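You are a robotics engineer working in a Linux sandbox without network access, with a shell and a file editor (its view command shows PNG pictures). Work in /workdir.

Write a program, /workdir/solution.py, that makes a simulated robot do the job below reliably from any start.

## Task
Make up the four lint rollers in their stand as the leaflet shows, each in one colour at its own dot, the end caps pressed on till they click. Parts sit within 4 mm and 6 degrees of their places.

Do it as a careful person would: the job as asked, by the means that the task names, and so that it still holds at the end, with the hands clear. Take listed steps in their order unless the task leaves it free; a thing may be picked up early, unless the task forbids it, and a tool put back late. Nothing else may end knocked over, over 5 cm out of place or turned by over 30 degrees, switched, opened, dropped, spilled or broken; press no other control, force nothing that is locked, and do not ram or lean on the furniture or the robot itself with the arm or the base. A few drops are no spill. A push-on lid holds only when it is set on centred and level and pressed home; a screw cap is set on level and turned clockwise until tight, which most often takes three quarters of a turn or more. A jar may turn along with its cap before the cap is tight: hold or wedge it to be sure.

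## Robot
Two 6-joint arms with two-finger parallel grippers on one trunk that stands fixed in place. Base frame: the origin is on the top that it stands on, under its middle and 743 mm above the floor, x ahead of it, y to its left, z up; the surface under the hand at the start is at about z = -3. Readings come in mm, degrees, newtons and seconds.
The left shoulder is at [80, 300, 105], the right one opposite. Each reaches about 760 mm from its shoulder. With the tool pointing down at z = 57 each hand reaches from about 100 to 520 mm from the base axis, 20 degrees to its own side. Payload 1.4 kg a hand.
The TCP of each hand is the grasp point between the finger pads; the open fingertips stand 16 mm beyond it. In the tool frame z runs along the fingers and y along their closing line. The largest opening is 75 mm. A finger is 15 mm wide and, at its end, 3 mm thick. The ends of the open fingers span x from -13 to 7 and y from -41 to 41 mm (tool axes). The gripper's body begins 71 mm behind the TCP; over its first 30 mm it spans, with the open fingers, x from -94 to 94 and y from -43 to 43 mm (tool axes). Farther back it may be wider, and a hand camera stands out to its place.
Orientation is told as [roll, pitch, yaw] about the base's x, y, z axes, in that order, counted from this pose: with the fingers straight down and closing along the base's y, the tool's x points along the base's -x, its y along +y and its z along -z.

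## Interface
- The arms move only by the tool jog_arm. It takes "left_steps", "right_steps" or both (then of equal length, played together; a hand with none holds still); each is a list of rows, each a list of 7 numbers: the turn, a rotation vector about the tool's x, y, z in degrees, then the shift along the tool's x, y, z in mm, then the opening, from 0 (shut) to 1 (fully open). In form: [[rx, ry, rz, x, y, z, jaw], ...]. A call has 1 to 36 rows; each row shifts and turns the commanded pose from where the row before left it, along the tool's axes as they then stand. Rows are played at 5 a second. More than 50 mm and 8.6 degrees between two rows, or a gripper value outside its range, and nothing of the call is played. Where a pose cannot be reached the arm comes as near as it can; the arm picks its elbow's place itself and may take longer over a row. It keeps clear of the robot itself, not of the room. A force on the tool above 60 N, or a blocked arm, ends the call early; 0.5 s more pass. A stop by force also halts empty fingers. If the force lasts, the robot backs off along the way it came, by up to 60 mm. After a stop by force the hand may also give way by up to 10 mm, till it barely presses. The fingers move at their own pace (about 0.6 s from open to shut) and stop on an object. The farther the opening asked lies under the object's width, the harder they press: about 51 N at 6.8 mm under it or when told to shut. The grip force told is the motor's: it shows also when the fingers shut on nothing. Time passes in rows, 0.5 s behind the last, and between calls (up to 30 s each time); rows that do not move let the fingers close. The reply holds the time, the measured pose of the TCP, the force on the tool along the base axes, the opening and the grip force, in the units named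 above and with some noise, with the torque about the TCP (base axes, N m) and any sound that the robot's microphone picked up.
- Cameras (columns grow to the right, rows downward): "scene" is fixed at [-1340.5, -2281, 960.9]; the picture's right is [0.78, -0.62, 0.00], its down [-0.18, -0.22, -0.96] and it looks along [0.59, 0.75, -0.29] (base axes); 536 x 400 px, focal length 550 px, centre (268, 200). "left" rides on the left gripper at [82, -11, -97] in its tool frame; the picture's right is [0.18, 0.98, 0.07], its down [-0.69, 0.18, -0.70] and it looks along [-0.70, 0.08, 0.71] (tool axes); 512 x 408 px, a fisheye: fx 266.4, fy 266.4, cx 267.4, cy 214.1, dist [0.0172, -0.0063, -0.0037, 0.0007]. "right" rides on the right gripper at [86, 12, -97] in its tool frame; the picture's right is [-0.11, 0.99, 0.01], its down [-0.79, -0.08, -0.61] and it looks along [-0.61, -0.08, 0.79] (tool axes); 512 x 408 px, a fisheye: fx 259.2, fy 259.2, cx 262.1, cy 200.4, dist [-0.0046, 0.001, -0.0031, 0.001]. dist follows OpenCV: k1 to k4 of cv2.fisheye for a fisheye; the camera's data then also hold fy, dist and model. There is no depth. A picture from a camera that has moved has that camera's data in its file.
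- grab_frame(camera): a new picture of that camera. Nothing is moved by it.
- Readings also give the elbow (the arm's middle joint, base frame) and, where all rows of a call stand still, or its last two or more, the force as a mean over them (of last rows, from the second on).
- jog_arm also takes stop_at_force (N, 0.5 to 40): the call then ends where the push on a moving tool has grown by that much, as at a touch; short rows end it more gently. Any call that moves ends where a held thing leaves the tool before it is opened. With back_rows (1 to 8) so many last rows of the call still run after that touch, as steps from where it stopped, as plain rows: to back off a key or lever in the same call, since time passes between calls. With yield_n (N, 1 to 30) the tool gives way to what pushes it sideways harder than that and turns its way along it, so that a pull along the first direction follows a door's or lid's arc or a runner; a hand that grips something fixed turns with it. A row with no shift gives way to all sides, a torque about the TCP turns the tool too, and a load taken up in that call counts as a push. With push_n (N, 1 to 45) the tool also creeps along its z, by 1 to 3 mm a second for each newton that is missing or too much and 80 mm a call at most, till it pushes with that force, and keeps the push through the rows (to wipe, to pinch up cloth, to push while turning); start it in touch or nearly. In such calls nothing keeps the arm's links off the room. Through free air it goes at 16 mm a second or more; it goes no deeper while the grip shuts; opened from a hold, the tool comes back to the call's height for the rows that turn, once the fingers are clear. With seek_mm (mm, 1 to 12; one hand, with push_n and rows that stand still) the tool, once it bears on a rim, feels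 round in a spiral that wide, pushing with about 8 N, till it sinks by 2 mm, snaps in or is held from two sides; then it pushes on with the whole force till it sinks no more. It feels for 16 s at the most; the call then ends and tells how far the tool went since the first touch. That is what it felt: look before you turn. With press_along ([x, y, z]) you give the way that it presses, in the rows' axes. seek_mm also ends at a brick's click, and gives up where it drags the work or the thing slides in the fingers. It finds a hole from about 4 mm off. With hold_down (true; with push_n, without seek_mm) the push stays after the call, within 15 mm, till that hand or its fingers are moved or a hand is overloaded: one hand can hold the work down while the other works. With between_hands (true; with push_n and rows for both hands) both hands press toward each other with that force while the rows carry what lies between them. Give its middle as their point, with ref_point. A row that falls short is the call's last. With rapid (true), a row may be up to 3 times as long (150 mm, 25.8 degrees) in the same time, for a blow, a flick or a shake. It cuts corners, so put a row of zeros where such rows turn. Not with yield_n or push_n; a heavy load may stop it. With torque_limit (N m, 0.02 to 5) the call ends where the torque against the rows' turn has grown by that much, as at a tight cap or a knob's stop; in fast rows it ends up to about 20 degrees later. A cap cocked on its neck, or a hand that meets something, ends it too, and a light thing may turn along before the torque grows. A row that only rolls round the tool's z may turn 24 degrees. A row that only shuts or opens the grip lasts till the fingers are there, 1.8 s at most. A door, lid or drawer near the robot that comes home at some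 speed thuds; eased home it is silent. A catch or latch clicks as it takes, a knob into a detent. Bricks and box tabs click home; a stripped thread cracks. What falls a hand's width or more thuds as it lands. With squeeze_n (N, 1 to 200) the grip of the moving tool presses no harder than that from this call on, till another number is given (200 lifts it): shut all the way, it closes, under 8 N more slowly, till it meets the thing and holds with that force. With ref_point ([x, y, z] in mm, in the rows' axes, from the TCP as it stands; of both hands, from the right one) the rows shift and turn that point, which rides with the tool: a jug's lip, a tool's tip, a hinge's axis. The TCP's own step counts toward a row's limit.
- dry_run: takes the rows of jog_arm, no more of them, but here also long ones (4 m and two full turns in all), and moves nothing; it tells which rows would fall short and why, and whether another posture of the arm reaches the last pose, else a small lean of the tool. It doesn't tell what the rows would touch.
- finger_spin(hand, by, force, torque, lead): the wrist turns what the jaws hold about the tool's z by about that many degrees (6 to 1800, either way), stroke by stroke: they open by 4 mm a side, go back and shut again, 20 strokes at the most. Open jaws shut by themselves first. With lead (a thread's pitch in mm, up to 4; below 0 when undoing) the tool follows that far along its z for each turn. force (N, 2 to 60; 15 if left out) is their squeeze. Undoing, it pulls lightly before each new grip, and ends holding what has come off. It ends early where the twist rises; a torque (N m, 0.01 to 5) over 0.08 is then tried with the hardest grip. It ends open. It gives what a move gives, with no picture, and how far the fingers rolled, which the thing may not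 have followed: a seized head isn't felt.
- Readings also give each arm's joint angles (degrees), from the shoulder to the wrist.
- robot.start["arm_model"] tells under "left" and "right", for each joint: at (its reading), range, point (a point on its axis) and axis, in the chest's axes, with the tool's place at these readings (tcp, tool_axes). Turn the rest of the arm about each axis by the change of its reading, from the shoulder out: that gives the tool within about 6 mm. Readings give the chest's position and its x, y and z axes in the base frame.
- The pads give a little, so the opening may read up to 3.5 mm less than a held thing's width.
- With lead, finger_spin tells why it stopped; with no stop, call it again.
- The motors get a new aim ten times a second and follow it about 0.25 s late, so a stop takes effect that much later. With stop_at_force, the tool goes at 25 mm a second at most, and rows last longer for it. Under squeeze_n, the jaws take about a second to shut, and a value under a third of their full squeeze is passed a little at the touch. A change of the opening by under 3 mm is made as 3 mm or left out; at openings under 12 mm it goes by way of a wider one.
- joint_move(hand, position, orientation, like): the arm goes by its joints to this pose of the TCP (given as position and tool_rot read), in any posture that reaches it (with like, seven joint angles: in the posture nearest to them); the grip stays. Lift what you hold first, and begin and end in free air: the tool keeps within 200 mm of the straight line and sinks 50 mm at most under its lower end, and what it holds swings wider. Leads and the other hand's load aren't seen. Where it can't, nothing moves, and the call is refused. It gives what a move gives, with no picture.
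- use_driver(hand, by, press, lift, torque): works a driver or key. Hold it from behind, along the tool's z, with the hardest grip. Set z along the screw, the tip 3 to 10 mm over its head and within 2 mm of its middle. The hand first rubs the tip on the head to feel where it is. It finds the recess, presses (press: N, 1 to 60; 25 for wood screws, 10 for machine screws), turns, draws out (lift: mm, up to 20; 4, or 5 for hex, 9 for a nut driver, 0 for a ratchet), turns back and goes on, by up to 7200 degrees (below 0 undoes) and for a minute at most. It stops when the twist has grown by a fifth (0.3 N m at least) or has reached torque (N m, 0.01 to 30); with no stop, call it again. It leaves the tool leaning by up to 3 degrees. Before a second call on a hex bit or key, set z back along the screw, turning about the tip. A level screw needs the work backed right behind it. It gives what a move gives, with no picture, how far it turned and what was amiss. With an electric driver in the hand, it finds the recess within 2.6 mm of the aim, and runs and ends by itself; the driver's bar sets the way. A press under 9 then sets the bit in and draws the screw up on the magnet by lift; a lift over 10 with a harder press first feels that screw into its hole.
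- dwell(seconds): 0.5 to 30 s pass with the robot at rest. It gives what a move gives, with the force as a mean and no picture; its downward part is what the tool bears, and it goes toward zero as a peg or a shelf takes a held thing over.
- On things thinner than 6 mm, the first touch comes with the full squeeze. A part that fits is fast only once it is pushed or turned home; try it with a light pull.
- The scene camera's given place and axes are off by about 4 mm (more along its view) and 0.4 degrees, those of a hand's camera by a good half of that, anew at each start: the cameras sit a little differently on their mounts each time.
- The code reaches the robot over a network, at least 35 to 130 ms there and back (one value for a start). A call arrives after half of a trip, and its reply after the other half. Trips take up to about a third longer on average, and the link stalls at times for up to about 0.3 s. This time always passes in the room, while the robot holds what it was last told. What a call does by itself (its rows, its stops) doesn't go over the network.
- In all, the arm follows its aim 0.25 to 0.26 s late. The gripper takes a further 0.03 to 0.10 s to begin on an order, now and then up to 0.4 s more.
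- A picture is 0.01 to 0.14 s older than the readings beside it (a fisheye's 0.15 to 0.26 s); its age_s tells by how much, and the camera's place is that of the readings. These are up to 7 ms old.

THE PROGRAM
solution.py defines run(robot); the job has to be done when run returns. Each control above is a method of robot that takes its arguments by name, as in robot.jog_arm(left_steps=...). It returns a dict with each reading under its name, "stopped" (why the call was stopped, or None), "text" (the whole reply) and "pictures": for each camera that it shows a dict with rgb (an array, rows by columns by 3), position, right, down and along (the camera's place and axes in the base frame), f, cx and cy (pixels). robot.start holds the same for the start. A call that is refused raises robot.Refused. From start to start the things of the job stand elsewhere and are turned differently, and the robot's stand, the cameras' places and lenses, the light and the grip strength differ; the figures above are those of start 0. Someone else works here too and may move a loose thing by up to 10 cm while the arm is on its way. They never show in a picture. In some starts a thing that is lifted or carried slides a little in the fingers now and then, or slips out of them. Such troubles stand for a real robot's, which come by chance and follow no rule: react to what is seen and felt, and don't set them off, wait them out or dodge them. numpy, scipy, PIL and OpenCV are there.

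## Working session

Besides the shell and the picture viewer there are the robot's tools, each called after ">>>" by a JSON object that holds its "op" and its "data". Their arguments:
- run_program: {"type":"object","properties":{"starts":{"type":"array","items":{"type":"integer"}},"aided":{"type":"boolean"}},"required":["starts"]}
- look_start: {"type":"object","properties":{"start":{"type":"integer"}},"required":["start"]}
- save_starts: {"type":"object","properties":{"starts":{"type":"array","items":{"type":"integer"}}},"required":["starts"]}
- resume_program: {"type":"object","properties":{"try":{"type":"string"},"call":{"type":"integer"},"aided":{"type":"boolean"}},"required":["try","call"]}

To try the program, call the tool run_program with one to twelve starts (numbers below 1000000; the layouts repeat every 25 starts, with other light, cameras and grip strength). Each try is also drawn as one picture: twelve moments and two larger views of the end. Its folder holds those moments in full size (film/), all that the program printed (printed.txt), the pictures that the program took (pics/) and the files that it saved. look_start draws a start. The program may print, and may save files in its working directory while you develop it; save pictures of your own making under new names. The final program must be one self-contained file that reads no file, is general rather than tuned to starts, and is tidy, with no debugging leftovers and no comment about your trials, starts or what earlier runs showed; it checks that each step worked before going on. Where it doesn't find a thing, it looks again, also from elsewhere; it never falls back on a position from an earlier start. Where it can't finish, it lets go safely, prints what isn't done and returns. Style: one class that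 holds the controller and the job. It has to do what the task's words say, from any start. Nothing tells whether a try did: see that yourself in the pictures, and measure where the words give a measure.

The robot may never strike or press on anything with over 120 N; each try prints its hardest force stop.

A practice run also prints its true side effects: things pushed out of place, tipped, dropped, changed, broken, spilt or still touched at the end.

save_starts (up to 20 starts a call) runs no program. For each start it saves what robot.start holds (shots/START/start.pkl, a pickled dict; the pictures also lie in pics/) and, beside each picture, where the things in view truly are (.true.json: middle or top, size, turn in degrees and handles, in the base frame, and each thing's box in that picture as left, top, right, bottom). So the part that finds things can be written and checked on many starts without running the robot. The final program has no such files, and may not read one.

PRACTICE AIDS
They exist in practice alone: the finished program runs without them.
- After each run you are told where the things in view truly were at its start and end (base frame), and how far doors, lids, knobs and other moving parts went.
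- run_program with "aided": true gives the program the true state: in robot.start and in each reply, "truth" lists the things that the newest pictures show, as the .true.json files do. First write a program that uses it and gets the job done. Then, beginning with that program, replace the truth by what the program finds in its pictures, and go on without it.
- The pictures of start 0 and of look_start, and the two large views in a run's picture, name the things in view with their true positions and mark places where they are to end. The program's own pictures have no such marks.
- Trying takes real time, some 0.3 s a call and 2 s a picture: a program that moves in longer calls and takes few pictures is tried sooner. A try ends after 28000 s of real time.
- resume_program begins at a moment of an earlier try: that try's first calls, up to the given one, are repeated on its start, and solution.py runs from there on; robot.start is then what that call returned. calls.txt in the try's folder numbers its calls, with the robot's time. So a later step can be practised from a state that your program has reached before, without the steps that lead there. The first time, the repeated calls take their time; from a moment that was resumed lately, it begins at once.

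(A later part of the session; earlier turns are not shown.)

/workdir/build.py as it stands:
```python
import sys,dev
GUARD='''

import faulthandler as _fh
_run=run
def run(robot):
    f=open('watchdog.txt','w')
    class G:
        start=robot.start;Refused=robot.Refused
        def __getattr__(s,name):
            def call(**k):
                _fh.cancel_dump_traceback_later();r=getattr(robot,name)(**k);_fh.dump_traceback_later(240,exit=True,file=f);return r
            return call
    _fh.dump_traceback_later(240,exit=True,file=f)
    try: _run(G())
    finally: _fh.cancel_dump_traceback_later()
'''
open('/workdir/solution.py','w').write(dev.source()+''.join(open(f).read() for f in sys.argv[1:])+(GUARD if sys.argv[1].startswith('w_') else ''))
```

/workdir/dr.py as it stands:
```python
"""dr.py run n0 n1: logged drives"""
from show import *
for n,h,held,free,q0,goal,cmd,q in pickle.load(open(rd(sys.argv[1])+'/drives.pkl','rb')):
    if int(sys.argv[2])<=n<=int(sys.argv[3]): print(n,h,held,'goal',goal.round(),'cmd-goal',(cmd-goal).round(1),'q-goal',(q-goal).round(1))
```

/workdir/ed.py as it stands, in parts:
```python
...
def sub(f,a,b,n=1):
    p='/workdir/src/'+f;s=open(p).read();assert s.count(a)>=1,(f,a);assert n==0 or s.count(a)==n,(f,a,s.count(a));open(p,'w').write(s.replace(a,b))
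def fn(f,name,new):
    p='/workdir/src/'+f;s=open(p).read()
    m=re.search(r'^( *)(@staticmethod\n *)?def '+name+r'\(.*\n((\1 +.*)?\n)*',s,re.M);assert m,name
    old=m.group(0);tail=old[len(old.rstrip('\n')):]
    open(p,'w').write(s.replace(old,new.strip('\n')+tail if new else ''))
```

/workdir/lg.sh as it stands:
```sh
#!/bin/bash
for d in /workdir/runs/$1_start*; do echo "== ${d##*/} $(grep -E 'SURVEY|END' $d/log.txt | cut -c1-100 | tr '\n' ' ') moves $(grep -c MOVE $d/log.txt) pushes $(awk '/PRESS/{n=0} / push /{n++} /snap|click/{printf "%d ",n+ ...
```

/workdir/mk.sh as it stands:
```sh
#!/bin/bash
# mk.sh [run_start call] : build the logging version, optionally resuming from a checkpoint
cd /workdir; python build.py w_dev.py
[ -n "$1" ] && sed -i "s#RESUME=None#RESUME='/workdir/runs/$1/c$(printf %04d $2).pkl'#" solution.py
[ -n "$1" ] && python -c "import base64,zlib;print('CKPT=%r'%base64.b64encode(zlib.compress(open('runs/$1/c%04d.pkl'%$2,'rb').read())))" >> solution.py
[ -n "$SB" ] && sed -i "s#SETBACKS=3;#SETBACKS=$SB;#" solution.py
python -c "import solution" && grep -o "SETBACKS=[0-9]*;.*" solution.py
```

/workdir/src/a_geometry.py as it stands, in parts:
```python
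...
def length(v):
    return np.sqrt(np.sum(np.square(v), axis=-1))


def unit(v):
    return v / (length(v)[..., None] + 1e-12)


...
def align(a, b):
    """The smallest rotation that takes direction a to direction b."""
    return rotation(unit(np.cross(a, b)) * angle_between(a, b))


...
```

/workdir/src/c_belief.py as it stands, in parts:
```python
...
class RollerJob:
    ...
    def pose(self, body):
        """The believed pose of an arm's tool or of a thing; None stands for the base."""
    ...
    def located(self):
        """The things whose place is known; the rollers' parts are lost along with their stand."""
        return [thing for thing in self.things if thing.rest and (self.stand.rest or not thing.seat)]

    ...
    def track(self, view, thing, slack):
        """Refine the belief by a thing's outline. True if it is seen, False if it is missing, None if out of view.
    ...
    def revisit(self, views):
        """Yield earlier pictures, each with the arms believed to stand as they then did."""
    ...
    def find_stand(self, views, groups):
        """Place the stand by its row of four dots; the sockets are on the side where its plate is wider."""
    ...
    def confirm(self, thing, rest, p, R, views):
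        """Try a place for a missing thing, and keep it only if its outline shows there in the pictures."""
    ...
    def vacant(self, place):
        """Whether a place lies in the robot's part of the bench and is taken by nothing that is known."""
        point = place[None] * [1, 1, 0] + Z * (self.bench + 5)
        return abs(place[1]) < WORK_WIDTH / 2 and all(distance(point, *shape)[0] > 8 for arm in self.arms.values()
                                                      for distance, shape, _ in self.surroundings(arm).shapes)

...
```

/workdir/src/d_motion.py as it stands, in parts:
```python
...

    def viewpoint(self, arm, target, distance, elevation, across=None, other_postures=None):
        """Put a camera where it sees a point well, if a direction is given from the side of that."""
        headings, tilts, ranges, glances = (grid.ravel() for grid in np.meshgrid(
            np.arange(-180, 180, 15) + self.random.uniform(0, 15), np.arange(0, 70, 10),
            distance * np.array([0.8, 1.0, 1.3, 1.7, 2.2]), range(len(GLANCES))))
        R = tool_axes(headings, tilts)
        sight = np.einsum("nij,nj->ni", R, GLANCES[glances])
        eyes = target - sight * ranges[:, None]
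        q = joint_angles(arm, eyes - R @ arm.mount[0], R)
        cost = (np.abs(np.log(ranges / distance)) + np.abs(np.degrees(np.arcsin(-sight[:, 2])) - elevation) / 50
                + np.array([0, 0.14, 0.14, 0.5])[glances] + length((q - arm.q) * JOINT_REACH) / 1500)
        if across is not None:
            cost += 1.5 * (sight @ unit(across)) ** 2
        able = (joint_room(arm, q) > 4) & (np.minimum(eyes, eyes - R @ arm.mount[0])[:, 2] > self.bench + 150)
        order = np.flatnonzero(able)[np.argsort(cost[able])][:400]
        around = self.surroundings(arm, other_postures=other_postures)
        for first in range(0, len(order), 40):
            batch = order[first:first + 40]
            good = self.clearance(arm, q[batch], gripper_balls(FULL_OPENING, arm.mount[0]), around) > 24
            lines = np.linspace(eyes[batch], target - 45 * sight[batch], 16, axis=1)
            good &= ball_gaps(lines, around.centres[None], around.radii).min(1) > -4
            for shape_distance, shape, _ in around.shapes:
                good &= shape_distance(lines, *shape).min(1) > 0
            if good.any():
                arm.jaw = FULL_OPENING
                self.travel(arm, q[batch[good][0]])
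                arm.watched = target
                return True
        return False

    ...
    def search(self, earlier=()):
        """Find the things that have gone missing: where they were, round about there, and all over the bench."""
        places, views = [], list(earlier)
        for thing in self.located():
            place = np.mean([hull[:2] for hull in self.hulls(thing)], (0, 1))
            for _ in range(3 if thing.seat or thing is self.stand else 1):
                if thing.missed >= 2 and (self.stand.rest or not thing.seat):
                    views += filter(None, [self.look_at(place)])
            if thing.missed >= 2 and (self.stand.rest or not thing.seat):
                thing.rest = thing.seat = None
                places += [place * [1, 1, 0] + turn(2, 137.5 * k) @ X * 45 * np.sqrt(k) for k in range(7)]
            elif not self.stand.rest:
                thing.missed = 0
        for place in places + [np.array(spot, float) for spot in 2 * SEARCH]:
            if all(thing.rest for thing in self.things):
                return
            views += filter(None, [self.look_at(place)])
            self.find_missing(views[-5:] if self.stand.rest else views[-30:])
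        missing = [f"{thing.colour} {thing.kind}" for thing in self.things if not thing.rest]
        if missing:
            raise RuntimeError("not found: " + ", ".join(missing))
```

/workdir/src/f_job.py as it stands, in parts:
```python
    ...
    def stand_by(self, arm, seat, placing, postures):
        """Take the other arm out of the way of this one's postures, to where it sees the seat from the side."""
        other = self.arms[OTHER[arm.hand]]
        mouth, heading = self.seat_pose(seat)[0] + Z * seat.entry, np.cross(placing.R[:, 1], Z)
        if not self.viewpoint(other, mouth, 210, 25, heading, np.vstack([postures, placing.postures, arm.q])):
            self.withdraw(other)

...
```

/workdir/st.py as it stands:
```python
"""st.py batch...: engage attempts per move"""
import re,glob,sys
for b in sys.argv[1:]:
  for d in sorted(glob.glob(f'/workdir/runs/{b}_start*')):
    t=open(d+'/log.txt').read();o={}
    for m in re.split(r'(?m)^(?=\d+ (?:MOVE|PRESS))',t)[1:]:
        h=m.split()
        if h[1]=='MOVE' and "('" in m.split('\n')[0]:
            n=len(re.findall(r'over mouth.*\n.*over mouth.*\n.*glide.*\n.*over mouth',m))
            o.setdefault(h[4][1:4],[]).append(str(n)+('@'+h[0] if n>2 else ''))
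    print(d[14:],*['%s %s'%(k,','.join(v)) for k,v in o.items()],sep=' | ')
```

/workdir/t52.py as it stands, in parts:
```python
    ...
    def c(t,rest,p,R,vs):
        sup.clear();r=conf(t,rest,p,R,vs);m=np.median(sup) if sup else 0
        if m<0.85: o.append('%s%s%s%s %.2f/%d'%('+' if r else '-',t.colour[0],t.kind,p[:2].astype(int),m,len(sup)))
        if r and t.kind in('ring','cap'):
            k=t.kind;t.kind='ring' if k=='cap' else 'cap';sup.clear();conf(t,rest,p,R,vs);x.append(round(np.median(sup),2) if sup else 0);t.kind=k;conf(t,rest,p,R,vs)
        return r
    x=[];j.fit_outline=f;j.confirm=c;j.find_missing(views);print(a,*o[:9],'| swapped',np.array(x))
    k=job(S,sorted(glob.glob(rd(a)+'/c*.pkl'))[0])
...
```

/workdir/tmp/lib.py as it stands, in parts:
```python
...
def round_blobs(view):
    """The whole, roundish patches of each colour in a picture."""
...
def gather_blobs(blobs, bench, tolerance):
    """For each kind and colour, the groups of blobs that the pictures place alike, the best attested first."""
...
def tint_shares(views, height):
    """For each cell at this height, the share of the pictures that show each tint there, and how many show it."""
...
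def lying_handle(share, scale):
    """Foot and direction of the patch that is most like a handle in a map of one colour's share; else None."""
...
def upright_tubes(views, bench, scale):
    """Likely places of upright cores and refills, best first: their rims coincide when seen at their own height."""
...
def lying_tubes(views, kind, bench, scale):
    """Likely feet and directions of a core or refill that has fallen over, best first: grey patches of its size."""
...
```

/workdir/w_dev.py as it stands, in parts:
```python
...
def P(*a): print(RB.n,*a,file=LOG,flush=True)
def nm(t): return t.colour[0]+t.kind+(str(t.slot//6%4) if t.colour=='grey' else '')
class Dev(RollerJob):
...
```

View /workdir/tmp/a.png

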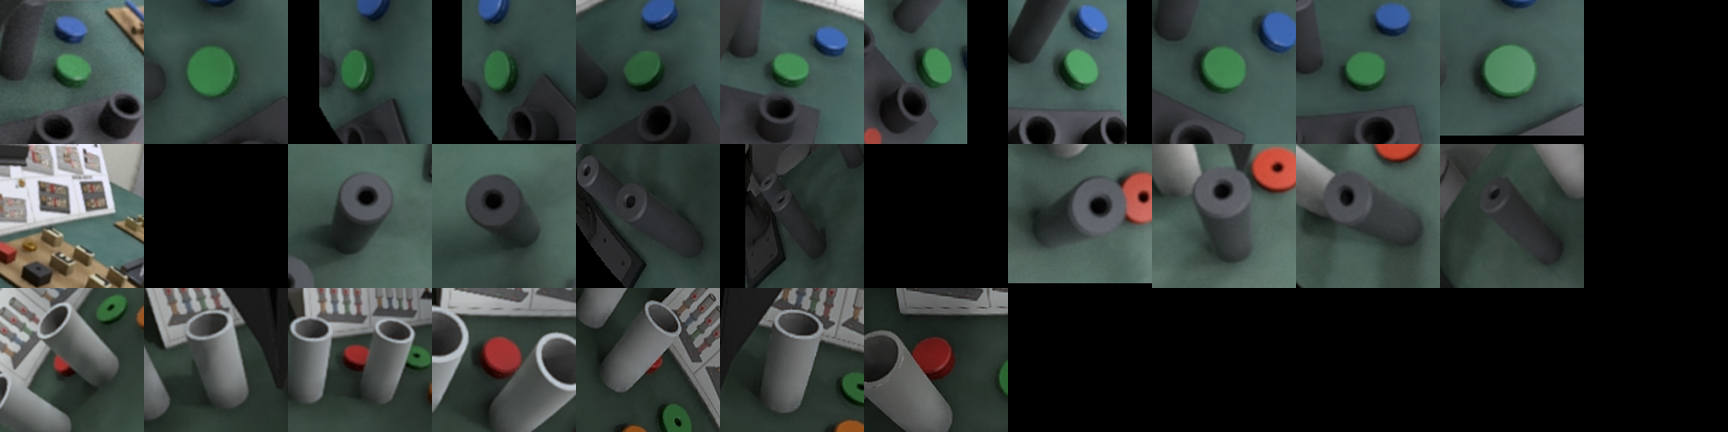

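```bash
cd /workdir && export OMP_NUM_THREADS=1; cat > e1.py <<'E'
from ed import *
A,C,D,E,F='a_geometry.py','c_belief.py','d_motion.py','e_plan.py','f_job.py'
fn(C,'find_missing','''
    def missing(self, *kinds):
        return [thing for thing in self.things if not thing.rest and (thing.kind in kinds or not kinds)]

    def find_handles(self, views):
        """Look for handles at the height at which they lie on their tray, and then on the bench."""
        for height in self.bench + np.array([25, 12]) * self.scale:
            shares = self.missing("handle") and tint_shares(views, height)[0]
            for thing in self.missing("handle"):
                line = lying_handle(shares[thing.colour], self.scale)
                if line:
                    self.confirm(thing, "lying", line[0] + Z * height, align(Z, line[1]), views)

    def find_tubes(self, views):
        """Look for cores and refills that stand, and then for those that have fallen over."""
        for kind, foot in upright_tubes(views, self.bench, self.scale) if self.missing("core", "refill") else []:
            if self.missing(kind) and self.vacant(foot):
                self.confirm(self.missing(kind)[0], "standing", foot, np.eye(3), views)
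        for thing in self.missing("core", "refill"):
            for foot, axis in lying_tubes(views, thing.kind, self.bench, self.scale):
                if self.vacant(foot + 50 * axis) and self.confirm(thing, "lying", foot, align(Z, axis), views):
                    break

    def find_discs(self, views, groups):
        """Give rings and caps the places of their blobs. As they can look alike, the best attested go first."""
        claims = [(thing, group) for thing in self.missing("ring", "cap")
                  for group in groups.get((thing.kind, thing.colour), [])]
        for thing, group in sorted(claims, key=lambda claim: -len(claim[1].blobs)):
            foot = group.place * [1, 1, 0] + Z * self.bench
            if not thing.rest and all(length(self.pose(other)[0] - foot) > 22 for other in self.located()):
                self.confirm(thing, "standing", foot, np.eye(3), views)

    def find_missing(self, views):
        """Search pictures for all things whose place isn't known."""
        sought = self.missing()
        groups = gather_blobs([blob for view in self.revisit(views) for blob in round_blobs(view)], self.bench, 12)
        if not self.stand.rest:
            self.find_stand(views, groups)
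        self.find_handles(views)
        self.find_tubes(views)
        self.find_discs(views, groups)
        for view in self.revisit(views):
            for thing in sought:
                if thing.rest:
                    self.track(view, thing, 0)
''')
sub(D,'''            if all(thing.rest for thing in self.things):
''','''            if not self.missing():
''')
sub(D,'''        missing = [f"{thing.colour} {thing.kind}" for thing in self.things if not thing.rest]
        if missing:
            raise RuntimeError("not found: " + ", ".join(missing))''','''        if self.missing():
            raise RuntimeError("not found: " + ", ".join(f"{thing.colour} {thing.kind}" for thing in self.missing()))''')
sub(D,'across=None, other_postures=None):\n        """Put a camera where it sees a point well, if a direction is given from the side of that."""','across, other_postures=None, depth=0):\n        """Put a camera where it sees a point, and this deep below it, well and from the side of a direction."""')
sub(D,''' / 1500)
        if across is not None:
            cost += 1.5 * (sight @ unit(across)) ** 2
''',''' / 1500
                + 1.5 * (sight @ unit(across)) ** 2)
''')
sub(D,'''            for shape_distance, shape, _ in around.shapes:
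''','''            lines -= np.linspace(0 * Z, depth * Z, 16)
            for shape_distance, shape, _ in around.shapes:
''')
sub(F,'placing.postures, arm.q])):','placing.postures, arm.q]), 25):')
E
python e1.py; sed -i '/^    k=job/,$d' t52.py; sed -i "s/        if r and t.kind in('ring','cap'):/        if 0:/; s/'| swapped',np.array(x)/'MISSING',[(t.kind,t.colour) for t in j.missing()]/; s/if m<0.85/if 0.5<m<0.75/" t52.py; (timeout 570 python t52.py 026_9 026_7 026_10 026_12 026_13 024_2 024_0 024_4 026_5 026_8 026_11 017_1 & timeout 570 python fake.py 9 0 6 2; wait)
```

```text
9 72s 734 3506 | *r2.1 r4.3 r3.2 r3.3 r2.5 | l3.0 l3.3 *r2.0 r3.2 *l2.1 r3.1 | r4.2 r4.1 r3.4 l3.6 | l3.7 r4.0 l4.1 l4.3 | r4.4 l4.5 r4.5 l4.6
0 89s 737 3508 | *r2.4 *r1.9 l3.1 l4.5 r4.0 r3.0 | r2.2 l2.6 r2.9 r0.9 | l2.7 r3.6 l4.1 r3.8 | l2.9 l3.7 l4.2 l4.5 | l4.3 l4.6 l4.6 *l2.7 r3.7
026_9 MISSING [('ring', 'green')]
026_7 -gcore[154 158] 0.57/2 -gcore[ 58 608] 0.52/1 -gcore[ -70 -165] 0.56/1 MISSING [('core', 'grey')]
026_10 -gcore[210 198] 0.66/3 MISSING [('core', 'grey')]
026_12 +gcore[144 170] 0.68/2 MISSING []
026_13 +gcore[248 188] 0.74/5 MISSING []
024_2 +oring[ 373 -225] 0.74/8 +bring[375 -60] 0.75/7 MISSING []
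024_0 MISSING []
024_4 MISSING []
026_5 +gring[ 499 -121] 0.56/7 MISSING []
026_8 MISSING []
026_11 +gring[502 100] 0.74/7 +bring[118  43] 0.73/5 MISSING []
017_1 MISSING []
6 88s 635 2959 | *r2.2 *r2.0 l3.3 l3.9 *r2.1 l3.6 r2.8 | r2.8 r2.8 *l-3.4 l1.4 r-2.4 | l2.8 l3.2 l3.7 l4.2 | l2.7 l3.5 r3.7 *l4.3 *l4.6 FAIL neither arm can bring the grey refill to its place @next_move
2 85s 732 3517 | *r2.5 l4.6 *r2.4 l4.6 r3.6 r3.1 | r2.5 r2.8 r3.1 r3.2 | r4.2 r4.2 r4.2 l4.0 | l3.9 l4.2 r4.3 l4.4 | l4.4 l4.5 l4.6 *l2.8 r4.5
```

```bash
cd /workdir && export OMP_NUM_THREADS=1; sed -i 's/t.slot\/\/6%4/t.slot\/\/6%4/' w_dev.py; SB=8 ./mk.sh
```

```text
SETBACKS=8;RESUME=None
```

>>> {"op": "run_program", "data": {"starts": [9,1,14,15,16,17]}}

```text
start 9: the program ran to its end; ended at 1722 s after 1336 calls; force stops 0; side effects: none; picture: runs/028_start9/film.png
truly, at the start (base frame, mm): roller stand middle [277.0, -86.0, 19.0], turned -82.0 degrees; orange roller handle middle [400.0, -430.0, 24.0], turned -87.0 degrees; orange guard ring middle [172.0, -284.0, 5.0], turned 32.0 degrees; roller core middle [237.0, 144.0, 48.0], turned 156.0 degrees; sticky refill middle [357.0, 105.0, 48.0], turned 34.0 degrees; blue roller handle middle [394.0, -331.0, 24.0], turned -86.0 degrees; blue guard ring middle [510.0, 199.0, 5.0], turned 159.0 degrees; roller core middle [397.0, -122.0, 48.0], turned -157.0 degrees; sticky refill middle [656.0, 204.0, 48.0], turned -49.0 degrees; green roller handle middle [403.0, -481.0, 24.0], turned -86.0 degrees; green guard ring middle [54.0, 163.0, 5.0], turned -44.0 degrees; roller core middle [166.0, 54.0, 48.0], turned -93.0 degrees; sticky refill middle [445.0, 330.0, 48.0], turned -49.0 degrees; red roller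 handle middle [397.0, -380.0, 24.0], turned -87.0 degrees; red guard ring middle [383.0, 231.0, 5.0], turned -45.0 degrees; roller core middle [319.0, 150.0, 48.0], turned 95.0 degrees
truly, at the end (base frame, mm): roller stand middle [277.0, -86.0, 19.0], turned -82.0 degrees; orange roller handle middle [270.0, 27.0, 111.0], turned -72.0 degrees; orange guard ring middle [270.0, 27.0, 102.0], turned 177.0 degrees; sticky refill middle [270.0, 27.0, 155.0], turned 16.0 degrees; blue roller handle middle [280.0, -48.0, 111.0], turned -69.0 degrees; blue guard ring middle [280.0, -48.0, 102.0], turned 96.0 degrees; sticky refill middle [290.0, -123.0, 155.0], turned -97.0 degrees; green roller handle middle [290.0, -122.0, 111.0], turned -109.0 degrees; sticky refill middle [279.0, -48.0, 155.0], turned -117.0 degrees; red roller handle middle [300.0, -196.0, 111.0], turned -127.0 degrees; red guard ring middle [301.0, -196.0, 102.0], turned -175.0 degrees; sticky refill middle [300.0, -196.0, 155.0], turned 127.0 degrees; orange end cap middle [270.0, 27.0, 211.0], turned -33.0 degrees; blue end cap middle [280.0, -48.0, 211.0], turned -137.0 degrees; green end cap middle [112.0, 194.0, 20.0], turned -48.0 degrees; red end cap middle [300.0, -196.0, 211.0], turned -110.0 degrees
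Setback: the hand does not get to the green ring
Setback: the right arm was held up on its way
Setback: the hand does not get to the green ring
Setback: the hand does not get to the green ring
Setback: the green cap does not sit in its seat
Setback: the green cap is not where it was
Setback: the green cap is not where it was
Setback: the green cap is not where it was
Setback: the green cap is not where it was
Stopped: the green cap is not where it was
Not done: no cap at green

start 1: the program ran to its end; ended at 1391 s after 1034 calls; force stops 0; side effects: none; picture: runs/028_start1/film.png
truly, at the start (base frame, mm): roller stand middle [211.0, -31.0, 20.0], turned 89.0 degrees; orange roller handle middle [286.0, -417.0, 25.0], turned -92.0 degrees; orange guard ring middle [316.0, -201.0, 4.0], turned -111.0 degrees; roller core middle [529.0, 203.0, 51.0], turned 5.0 degrees; sticky refill middle [341.0, 130.0, 51.0], turned 90.0 degrees; blue roller handle middle [291.0, -307.0, 25.0], turned -92.0 degrees; blue guard ring middle [363.0, -31.0, 4.0], turned -93.0 degrees; roller core middle [150.0, 241.0, 51.0], turned -60.0 degrees; sticky refill middle [277.0, 287.0, 51.0], turned 62.0 degrees; green roller handle middle [283.0, -470.0, 25.0], turned -92.0 degrees; green guard ring middle [339.0, 53.0, 4.0], turned -103.0 degrees; roller core middle [322.0, 214.0, 51.0], turned -91.0 degrees; sticky refill middle [391.0, 368.0, 51.0], turned -40.0 degrees; red roller handle middle [288.0, -362.0, 25.0], turned -92.0 degrees; red guard ring middle [343.0, -118.0, 4.0], turned -30.0 degrees; roller core middle [109.0, -55.0, 51.0], turned 135.0 degrees
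truly, at the end (base frame, mm): roller stand middle [211.0, -31.0, 20.0], turned 89.0 degrees; orange roller handle middle [201.0, -154.0, 120.0], turned -36.0 degrees; orange guard ring middle [201.0, -154.0, 110.0], turned -86.0 degrees; roller core middle [203.0, 10.0, 168.0], turned -36.0 degrees; sticky refill middle [202.0, -73.0, 168.0], turned 53.0 degrees; blue roller handle middle [202.0, -72.0, 120.0], turned -49.0 degrees; blue guard ring middle [203.0, -72.0, 110.0], turned -131.0 degrees; sticky refill middle [200.0, -155.0, 168.0], turned 69.0 degrees; green roller handle middle [203.0, 10.0, 120.0], turned -31.0 degrees; green guard ring middle [204.0, 10.0, 110.0], turned -120.0 degrees; roller core middle [205.0, 93.0, 168.0], turned -106.0 degrees; sticky refill middle [204.0, 93.0, 168.0], turned -106.0 degrees; red roller handle middle [205.0, 93.0, 120.0], turned -3.0 degrees; red guard ring middle [205.0, 92.0, 110.0], turned -6.0 degrees; sticky refill middle [203.0, 10.0, 168.0], turned 147.0 degrees; orange end cap middle [201.0, -154.0, 231.0], turned 61.0 degrees
Setback: the hand does not get to the grey core
All four rollers are made up.

start 14: the program ran to its end; ended at 941 s after 626 calls; force stops 0; side effects: none; picture: runs/028_start14/film.png
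truly, at the start (base frame, mm): roller stand middle [251.0, -141.0, 19.0], turned -89.0 degrees; orange roller handle middle [387.0, -437.0, 23.0], turned -82.0 degrees; orange guard ring middle [357.0, -256.0, 3.0], turned 167.0 degrees; roller core middle [250.0, 225.0, 48.0], turned 146.0 degrees; sticky refill middle [462.0, 190.0, 48.0], turned -105.0 degrees; blue roller handle middle [372.0, -332.0, 23.0], turned -82.0 degrees; blue guard ring middle [360.0, -88.0, 3.0], turned -71.0 degrees; roller core middle [163.0, 162.0, 48.0], turned -156.0 degrees; sticky refill middle [318.0, 90.0, 48.0], turned 163.0 degrees; green roller handle middle [394.0, -487.0, 23.0], turned -82.0 degrees; green guard ring middle [374.0, 214.0, 3.0], turned 61.0 degrees; roller core middle [553.0, 114.0, 48.0], turned 141.0 degrees; sticky refill middle [380.0, -17.0, 48.0], turned -99.0 degrees; red roller handle middle [385.0, -395.0, 23.0], turned -89.0 degrees; red guard ring middle [111.0, 67.0, 3.0], turned -119.0 degrees; roller core middle [136.0, -30.0, 48.0], turned 28.0 degrees
truly, at the end (base frame, mm): roller stand middle [349.0, -117.0, 19.0], turned -61.0 degrees; orange roller handle middle [300.0, -11.0, 114.0], turned 5.0 degrees; orange guard ring middle [488.0, -224.0, 3.0], turned 175.0 degrees; roller core middle [250.0, 225.0, 48.0], turned 146.0 degrees; sticky refill middle [462.0, 190.0, 48.0], turned -105.0 degrees; blue roller handle middle [337.0, -79.0, 114.0], turned -61.0 degrees; blue guard ring middle [400.0, -66.0, 3.0], turned -74.0 degrees; roller core middle [163.0, 162.0, 48.0], turned -156.0 degrees; sticky refill middle [318.0, 90.0, 48.0], turned 163.0 degrees; green roller handle middle [375.0, -148.0, 114.0], turned -87.0 degrees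; green guard ring middle [268.0, -187.0, 3.0], turned 54.0 degrees; roller core middle [553.0, 114.0, 48.0], turned 141.0 degrees; sticky refill middle [380.0, -17.0, 48.0], turned -99.0 degrees; red roller handle middle [413.0, -216.0, 114.0], turned -39.0 degrees; roller core middle [136.0, -30.0, 48.0], turned 28.0 degrees; sticky refill middle [234.0, 75.0, 48.0], turned -6.0 degrees
Setback: the right arm was held up on its way
Setback: the right arm was held up on its way
Setback: the green ring does not sit in its seat
Setback: the right arm was held up on its way
Setback: the right arm was held up on its way
Setback: the right arm was held up on its way
Setback: the right arm was held up on its way
Setback: the right arm was held up on its way
Setback: the right arm was held up on its way
Stopped: the right arm was held up on its way
Not done: no handle at red, green; no ring at red, orange, green, blue; no core at red, orange, green, blue; no refill at red, orange, green, blue; no cap at red, orange, green, blue

start 15: the program ran to its end; ended at 3017 s after 2244 calls; force stops 0; side effects: none; picture: runs/028_start15/film.png
truly, at the start (base frame, mm): roller stand middle [211.0, -145.0, 11.0], turned 94.0 degrees; orange roller handle middle [352.0, -452.0, 15.0], turned -90.0 degrees; orange guard ring middle [348.0, -274.0, -4.0], turned -95.0 degrees; roller core middle [166.0, 59.0, 39.0], turned 176.0 degrees; sticky refill middle [221.0, 234.0, 39.0], turned 126.0 degrees; blue roller handle middle [352.0, -353.0, 15.0], turned -90.0 degrees; blue guard ring middle [360.0, -94.0, -4.0], turned -106.0 degrees; roller core middle [369.0, 291.0, 39.0], turned 19.0 degrees; sticky refill middle [398.0, 110.0, 39.0], turned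 74.0 degrees; green roller handle middle [352.0, -501.0, 15.0], turned -90.0 degrees; green guard ring middle [308.0, 135.0, -4.0], turned 94.0 degrees; roller core middle [467.0, 76.0, 39.0], turned -43.0 degrees; sticky refill middle [535.0, 192.0, 39.0], turned 126.0 degrees; red roller handle middle [352.0, -403.0, 15.0], turned -90.0 degrees; red guard ring middle [337.0, -173.0, -4.0], turned -67.0 degrees; roller core middle [314.0, 280.0, 39.0], turned 106.0 degrees
truly, at the end (base frame, mm): roller stand middle [211.0, -145.0, 11.0], turned 94.0 degrees; orange roller handle middle [211.0, -257.0, 102.0], turned -64.0 degrees; sticky refill middle [195.0, -33.0, 145.0], turned 43.0 degrees; blue roller handle middle [206.0, -183.0, 102.0], turned -71.0 degrees; roller core middle [195.0, -34.0, 145.0], turned -37.0 degrees; sticky refill middle [211.0, -258.0, 145.0], turned 33.0 degrees; green roller handle middle [200.0, -109.0, 102.0], turned -74.0 degrees; sticky refill middle [205.0, -183.0, 145.0], turned 82.0 degrees; red roller handle middle [195.0, -34.0, 102.0], turned -52.0 degrees; red guard ring middle [196.0, -35.0, 93.0], turned -56.0 degrees; roller core middle [200.0, -109.0, 145.0], turned 61.0 degrees; sticky refill middle [200.0, -110.0, 145.0], turned 109.0 degrees; orange end cap middle [211.0, -257.0, 202.0], turned 37.0 degrees; blue end cap middle [206.0, -183.0, 202.0], turned 82.0 degrees; green end cap middle [464.0, -201.0, -1.0], turned 124.0 degrees; red end cap middle [195.0, -34.0, 202.0], turned 50.0 degrees
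Setback: stopped in row 6 (left hand): the held thing left the tool; the commanded pose is now the measured one
Setback: stopped in row 8 (right hand): the held thing left the tool; the commanded pose is now the measured one
Setback: not found: green cap
Setback: not found: green cap
Setback: not found: green cap
Setback: not found: green cap
Setback: not found: green cap
Setback: not found: green cap
Setback: not found: green cap
Stopped: not found: green cap
Not done: no cap at green

start 16: the program ran to its end; ended at 1439 s after 1091 calls; force stops 0; side effects: none; picture: runs/028_start16/film.png
truly, at the start (base frame, mm): roller stand middle [185.0, -58.0, 13.0], turned 95.0 degrees; orange roller handle middle [420.0, -444.0, 17.0], turned -85.0 degrees; orange guard ring middle [390.0, -220.0, -2.0], turned -93.0 degrees; roller core middle [260.0, 103.0, 41.0], turned 21.0 degrees; sticky refill middle [283.0, 276.0, 42.0], turned -90.0 degrees; blue roller handle middle [403.0, -344.0, 17.0], turned -85.0 degrees; blue guard ring middle [354.0, -136.0, -2.0], turned 168.0 degrees; roller core middle [134.0, 206.0, 41.0], turned 12.0 degrees; sticky refill middle [395.0, 347.0, 42.0], turned -32.0 degrees; green roller handle middle [424.0, -494.0, 17.0], turned -85.0 degrees; green guard ring middle [347.0, 169.0, -2.0], turned 44.0 degrees; roller core middle [317.0, -53.0, 41.0], turned -138.0 degrees; sticky refill middle [396.0, 269.0, 42.0], turned -86.0 degrees; red roller handle middle [416.0, -395.0, 17.0], turned -85.0 degrees; red guard ring middle [92.0, -139.0, -2.0], turned 6.0 degrees; roller core middle [428.0, 84.0, 41.0], turned 114.0 degrees
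truly, at the end (base frame, mm): roller stand middle [185.0, -58.0, 13.0], turned 95.0 degrees; orange roller handle middle [187.0, -172.0, 105.0], turned 37.0 degrees; orange guard ring middle [188.0, -172.0, 96.0], turned -84.0 degrees; sticky refill middle [188.0, -171.0, 149.0], turned -123.0 degrees; blue roller handle middle [181.0, -96.0, 105.0], turned -23.0 degrees; blue guard ring middle [181.0, -97.0, 96.0], turned 141.0 degrees; sticky refill middle [174.0, -22.0, 149.0], turned -60.0 degrees; green roller handle middle [174.0, -21.0, 105.0], turned -70.0 degrees; green guard ring middle [174.0, -21.0, 96.0], turned -2.0 degrees; sticky refill middle [168.0, 54.0, 149.0], turned -146.0 degrees; red roller handle middle [168.0, 55.0, 105.0], turned -52.0 degrees; red guard ring middle [168.0, 54.0, 96.0], turned 38.0 degrees; sticky refill middle [181.0, -97.0, 149.0], turned 22.0 degrees; orange end cap middle [187.0, -172.0, 206.0], turned 114.0 degrees; blue end cap middle [181.0, -97.0, 206.0], turned 130.0 degrees; green end cap middle [174.0, -21.0, 206.0], turned 84.0 degrees
Setback: the orange handle does not sit in its seat
Setback: the orange handle does not sit in its seat
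Setback: stopped in row 8 (left hand): the held thing left the tool; the commanded pose is now the measured one
All four rollers are made up.

start 17: the program ran to its end; ended at 1353 s after 1031 calls; force stops 0; side effects: none; picture: runs/028_start17/film.png
truly, at the start (base frame, mm): roller stand middle [251.0, 57.0, 16.0], turned -83.0 degrees; orange roller handle middle [327.0, -289.0, 20.0], turned -83.0 degrees; orange guard ring middle [386.0, -66.0, 1.0], turned 164.0 degrees; roller core middle [152.0, 384.0, 43.0], turned 36.0 degrees; sticky refill middle [453.0, 163.0, 43.0], turned 162.0 degrees; blue roller handle middle [316.0, -191.0, 20.0], turned -84.0 degrees; blue guard ring middle [393.0, 306.0, 1.0], turned 87.0 degrees; roller core middle [672.0, 343.0, 43.0], turned -48.0 degrees; sticky refill middle [267.0, 301.0, 43.0], turned 151.0 degrees; green roller handle middle [330.0, -337.0, 20.0], turned -83.0 degrees; green guard ring middle [299.0, 417.0, 1.0], turned -56.0 degrees; roller core middle [334.0, 253.0, 43.0], turned 79.0 degrees; sticky refill middle [479.0, 431.0, 43.0], turned 100.0 degrees; red roller handle middle [321.0, -240.0, 20.0], turned -83.0 degrees; red guard ring middle [406.0, 34.0, 1.0], turned 163.0 degrees; roller core middle [653.0, 257.0, 43.0], turned -19.0 degrees
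truly, at the end (base frame, mm): roller stand middle [251.0, 57.0, 16.0], turned -83.0 degrees; orange roller handle middle [246.0, 167.0, 104.0], turned -17.0 degrees; orange guard ring middle [246.0, 166.0, 96.0], turned -162.0 degrees; sticky refill middle [246.0, 166.0, 147.0], turned 156.0 degrees; blue roller handle middle [254.0, 94.0, 104.0], turned -35.0 degrees; blue guard ring middle [255.0, 94.0, 96.0], turned 155.0 degrees; sticky refill middle [271.0, -52.0, 147.0], turned 62.0 degrees; green roller handle middle [262.0, 21.0, 104.0], turned -73.0 degrees; green guard ring middle [263.0, 21.0, 96.0], turned -154.0 degrees; sticky refill middle [253.0, 94.0, 147.0], turned 19.0 degrees; red roller handle middle [271.0, -51.0, 104.0], turned -64.0 degrees; red guard ring middle [271.0, -51.0, 96.0], turned 139.0 degrees; sticky refill middle [262.0, 21.0, 147.0], turned 110.0 degrees; orange end cap middle [246.0, 167.0, 202.0], turned 72.0 degrees; blue end cap middle [254.0, 94.0, 202.0], turned 152.0 degrees; green end cap middle [262.0, 21.0, 202.0], turned 152.0 degrees
All four rollers are made up.
```

```bash
cd /workdir && ./lg.sh 028; python st.py 028
```

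```text
== 028_start1 80 SURVEY bench -1.5 scale 1.030 missing [] 1034 END real=2325  moves 22 pushes 6 7 7 8 
537   !! jog_arm right hand out of reach: row 1 (row 1: the arm would meet the other arm; short by 7.0 mm and 1.0 degrees)
539   !! jog_arm right hand out of reach: row 2 (row 2: the arm would meet the other arm; short by 8.0 mm and 0.0 degrees)
541   !! jog_arm right hand out of reach: row 1 (row 1: the arm would meet the other arm; short by 7.0 mm and 1.0 degrees)
543   !! jog_arm right hand out of reach: row 1 (row 1: the arm would meet the other arm; short by 6.0 mm and 1.0 degrees)
545   !! jog_arm right hand out of reach: row 1 (row 1: the arm would meet the other arm; short by 9.0 mm and 1.0 degrees)
547   !! jog_arm right hand out of reach: row 1 (row 1: the arm would meet the other arm; short by 6.0 mm and 1.0 degrees)
549   !! jog_arm right hand out of reach: row 1 (row 1: the arm would meet the other arm; short by 6.0 mm and 1.0 degrees)
551 SETBACK the hand does not get to the grey core ['pick_up']
== 028_start14 79 SURVEY bench 0.1 scale 0.979 missing [] 626 END real=1267  moves 9 pushes 
333 SETBACK the right arm was held up on its way ['pick_up', 'travel']
337 SETBACK the right arm was held up on its way ['pick_up', 'travel']
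372   !! jog_arm heard: thud
376 SETBACK the green ring does not sit in its seat ['set_down']
== 028_start15 78 SURVEY bench -5.6 scale 0.927 missing [] 2244 END real=3788  moves 23 pushes 7 8 8 
820   !! jog_arm stopped in row 6 (left hand): the held thing left the tool
822 SETBACK stopped in row 6 (left hand): the held thing left the tool ['set_down', 'travel', 'drive', 'drive', 'play', 'play']
1167   !! jog_arm stopped in row 8 (right hand): the held thing left the tool
1169 SETBACK stopped in row 8 (right hand): the held thing left the tool ['set_down', 'travel', 'drive', 'drive', 'play', 'play']
== 028_start16 78 SURVEY bench -7.3 scale 0.949 missing [] 1091 END real=2289  moves 24 pushes 7 7 6 8 
112 SETBACK the orange handle does not sit in its seat ['set_down']
232 SETBACK the orange handle does not sit in its seat ['set_down']
707   !! jog_arm stopped in row 8 (left hand): the held thing left the tool
709 SETBACK stopped in row 8 (left hand): the held thing left the tool ['pick_up', 'glide', 'glide', 'drive', 'drive', 'play', 'play']
== 028_start17 80 SURVEY bench -4.1 scale 0.910 missing [] 1031 END real=2219  moves 21 pushes 7 7 7 7 
== 028_start9 84 SURVEY bench -1.3 scale 0.941 missing [] 1336 END real=2502  moves 34 pushes 4 5 4 
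519   !! jog_arm left hand out of reach: row 3 (row 3: the arm would meet the robot's body; short by 8.0 mm and 0.0 degrees)
540   !! jog_arm right hand out of reach: row 3 (row 3: the arm would meet the other arm; short by 8.0 mm and 0.0 degrees)
542   !! jog_arm right hand out of reach: row 2 (row 2: the arm would meet the other arm; short by 6.0 mm and 1.0 degrees)
544   !! jog_arm right hand out of reach: row 2 (row 2: the arm would meet the other arm; short by 6.0 mm and 1.0 degrees)
546   !! jog_arm right hand out of reach: row 2 (row 2: the arm would meet the other arm; short by 6.0 mm and 1.0 degrees)
548   !! jog_arm right hand out of reach: row 1 (row 1: the arm would meet the other arm; short by 4.0 mm and 0.0 degrees)
550   !! jog_arm right hand out of reach: row 1 (row 1: the arm would meet the other arm; short by 5.0 mm and 0.0 degrees)
552   !! jog_arm right hand out of reach: row 1 (row 1: the arm would meet the other arm; short by 4.0 mm and 0.0 degrees)
554 SETBACK the hand does not get to the green ring ['pick_up']
557   !! jog_arm right hand out of reach: row 3 (row 3: the arm would meet the other arm; short by 5.0 mm and 2.0 degrees)
559 SETBACK the right arm was held up on its way ['pick_up', 'travel']
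566   !! jog_arm right hand out of reach: row 4 (row 4: the arm would meet the other arm; short by 5.0 mm and 0.0 degrees)
028_start1 | han 1,1,1,1,1 | rin 1,1,1,1 | cor 1,1,1,0,1 | ref 1,1,1,1 | cap 1,1,1,1
028_start14 | han 2,1,2,1,1,1 | rin 0,0,1
028_start15 | han 1,5@112,1,12@231,1,1 | rin 1,1,1,1 | cor 1,1,1,1 | ref 1,0,2,1,1 | cap 1,2,1,0
028_start16 | han 1,1,1,1,1,1 | rin 1,1,1,1 | cor 1,1,1,1 | ref 1,0,1,1,1 | cap 1,1,1,1
028_start17 | han 2,3@127,1,1 | rin 1,1,1,1 | cor 1,1,1,1 | ref 1,1,1,1 | cap 1,1,1,1
028_start9 | han 1,1,1,1,1,1 | rin 1,1,1,0,0,0,0,1 | cor 1,1,1,1 | ref 1,1,1,1 | cap 4@1009,1,1,1
```

```bash
cd /workdir && export OMP_NUM_THREADS=1; grep -E "MOVE|SETB" runs/028_start14/log.txt | cut -c1-170; python dr.py 028_14 328 346; awk '$1>=326 && $1<=376' runs/028_start14/log.txt | grep look | cut -c1-100
```

```text
79 MOVE t=78 real=128 rhandle right ('handle', 'orange') merit -0.1 lean 85 h 110 slide 0 [ 266. -404.   24.] [ 75. -22.  75. -45.  45.   6.]
124 MOVE t=153 real=219 rhandle left ('handle', 'red') merit 3.9 lean 60 h 68 slide 0 [117.  -8.  11.] [-71.  34.   1.  -4.   1.  -1.]
165 MOVE t=208 real=299 ghandle right ('handle', 'orange') merit 1.5 lean 85 h 110 slide 0 [ 271. -507.   25.] [ 75. -23.  75. -44.  45.   6.]
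214 MOVE t=273 real=387 ghandle right ('handle', 'green') merit 4.2 lean 65 h 67 slide 0 [117.  -9.  11.] [ 67. -40.  66.  30.  59.  53.]
257 MOVE t=325 real=458 ohandle right ('handle', 'orange') merit 3.0 lean 75 h 66 slide 10 [ 268. -457.   25.] [ 64. -26.  75. -33.  21.   7.]
293 MOVE t=376 real=527 bhandle right ('handle', 'blue') merit 3.4 lean 75 h 66 slide 10 [ 254. -353.   25.] [ 74. -36.  75. -10.  56.  25.]
328 MOVE t=428 real=602 gring right ('ring', 'green') merit 2.9 lean 45 h 18 slide 10 [380. 204.  -0.] [ 28. -45.  50.  40.  -1.  -0.]
333 SETBACK the right arm was held up on its way ['carry_out', 'carry_out', 'pick_up', 'travel']
333 MOVE t=445 real=626 gring right ('ring', 'green') merit 2.6 lean 35 h 19 slide 40 [380. 204.  -0.] [ 33. -32.  34.  55.   9.  13.]
337 SETBACK the right arm was held up on its way ['carry_out', 'carry_out', 'pick_up', 'travel']
337 MOVE t=455 real=644 gring right ('ring', 'green') merit 2.2 lean 40 h 19 slide 30 [380. 204.  -0.] [ 28. -39.  41.  48.  -1.  -0.]
376 SETBACK the green ring does not sit in its seat ['carry_out', 'carry_out', 'set_down']
329 left None goal [-58.  -3.   1.  57.  23.  -5.] cmd-goal [ 0.4  0.4 -1.1  0.9  0.9 -0.6] q-goal [ 0.4 -0.2  0.1  0.   0.3  0. ]
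330 left None goal [-42.  28. -35.  50.  40.  27.] cmd-goal [ 0.3  1.  -1.1 -1.   0.8  0.5] q-goal [ 0.1  0.3 -0.5  0.1 -0.1 -0.1]
331 right None goal [ 87. -31.  37.  37.  67.  72.] cmd-goal [-0.1  0.4 -1.   0.8 -0.7  0.6] q-goal [-0.1 -0.2  0.6 -1.3 -0.2 -1.3]
332 right None goal [73. 13. 16.  4. 47. 39.] cmd-goal [-0.4  1.1 -1.1 -1.1 -0.7 -0.5] q-goal [-1.6 -2.5 -0.2  8.5 12.2 -5.4]
334 left None goal [-19.  10. -29.  62.  30.  19.] cmd-goal [ 0.3 -1.   0.6  1.  -0.8 -0.5] q-goal [-0.1 -0.3  0.7 -0.5 -0.2  0. ]
335 left None goal [ 17. -14. -13.  77.  -1.  -2.] cmd-goal [ 0.3 -0.5  0.5  1.  -0.7 -0.7] q-goal [-0.2 -0.4  0.2 -0.1 -0.  -0. ]
336 right None goal [70. 19.  1. 26. 53. 17.] cmd-goal [ 0.4  1.  -1.1  0.9 -0.7 -0.6] q-goal [-2.1 -0.7  0.9  4.7  4.7 -0.5]
338 left None goal [ 16. -14. -13.  77.  -1.  -2.] cmd-goal [ 0.2  0.3 -0.9 -1.  -0.1  0.5] q-goal [ 0.  -0.4  0.1  0.  -0.  -0.1]
339 right None goal [ 75.  32. -17.  25.  43.   4.] cmd-goal [ 0.1  1.4 -1.2 -1.  -0.7 -0.6] q-goal [-0.1  0.3 -0.7  0.4  0.3  0.1]
340 right None goal [ 74.  34. -20.  24.  38.   5.] cmd-goal [-0.1  1.4 -1.2 -1.1 -0.7  0.5] q-goal [ 0.3  0.1 -0.1 -0.2 -0.  -0.1]
341 right None goal [ 63.  41. -24.  28.  14.  24.] cmd-goal [-0.4  1.5 -1.1  0.9 -0.6  0.7] q-goal [-0.1  0.1 -0.1  0.3 -0.1 -0. ]
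342 right None goal [ 64.  42. -22.  29.  14.  20.] cmd-goal [ 0.1 -0.3  0.7  0.9  0.6 -0.4] q-goal [-0.2 -0.1  0.3  0.1 -0.1  0.2]
345 right None goal [ 62.  48. -28.  28.  14.  19.] cmd-goal [ 0.   1.5 -1.1 -0.9 -0.6 -0.5] q-goal [ 0.5  0.4 -0.9  0.4  0.   0.3]
346 right None goal [ 62.  48. -28.  28.  14.  19.] cmd-goal [-0.3 -2.   0.7 -1.  -0.  -0.6] q-goal [-0.1 -0.  -0.1 -0.1  0.1  0. ]
327   look left seen 13 missed
328   look right seen 9 missed
344   look right seen 4 missed
348   look right seen 4 missed
354   look right seen 3 missed ('| held', True) [ 7.05  0.02 17.82] [-0.65 -0.01 -0.76]
358   look right seen 8 missed bcap ('| held', True) [ 6.74 -0.02 18.58] [-0.63 -0.   -0.77]
362   look right seen 8 missed bcap ('| held', True) [ 6.73 -0.02 18.58] [-0.64 -0.   -0.77]
363   look left seen 2 missed ghandle ('| held', True) [ 6.79 -0.02 18.5 ] [-0.64 -0.   -0.77]
367   look right seen 9 missed bring ('| held', True) [ 6.8  -0.02 18.51] [-0.64 -0.   -0.77]
368   look left seen 3 missed ('| held', True) [ 6.82 -0.03 18.48] [-0.64 -0.   -0.77]
375   look left seen 2 missed gring
376   look right seen 7 missed gring rhandle ghandle
```

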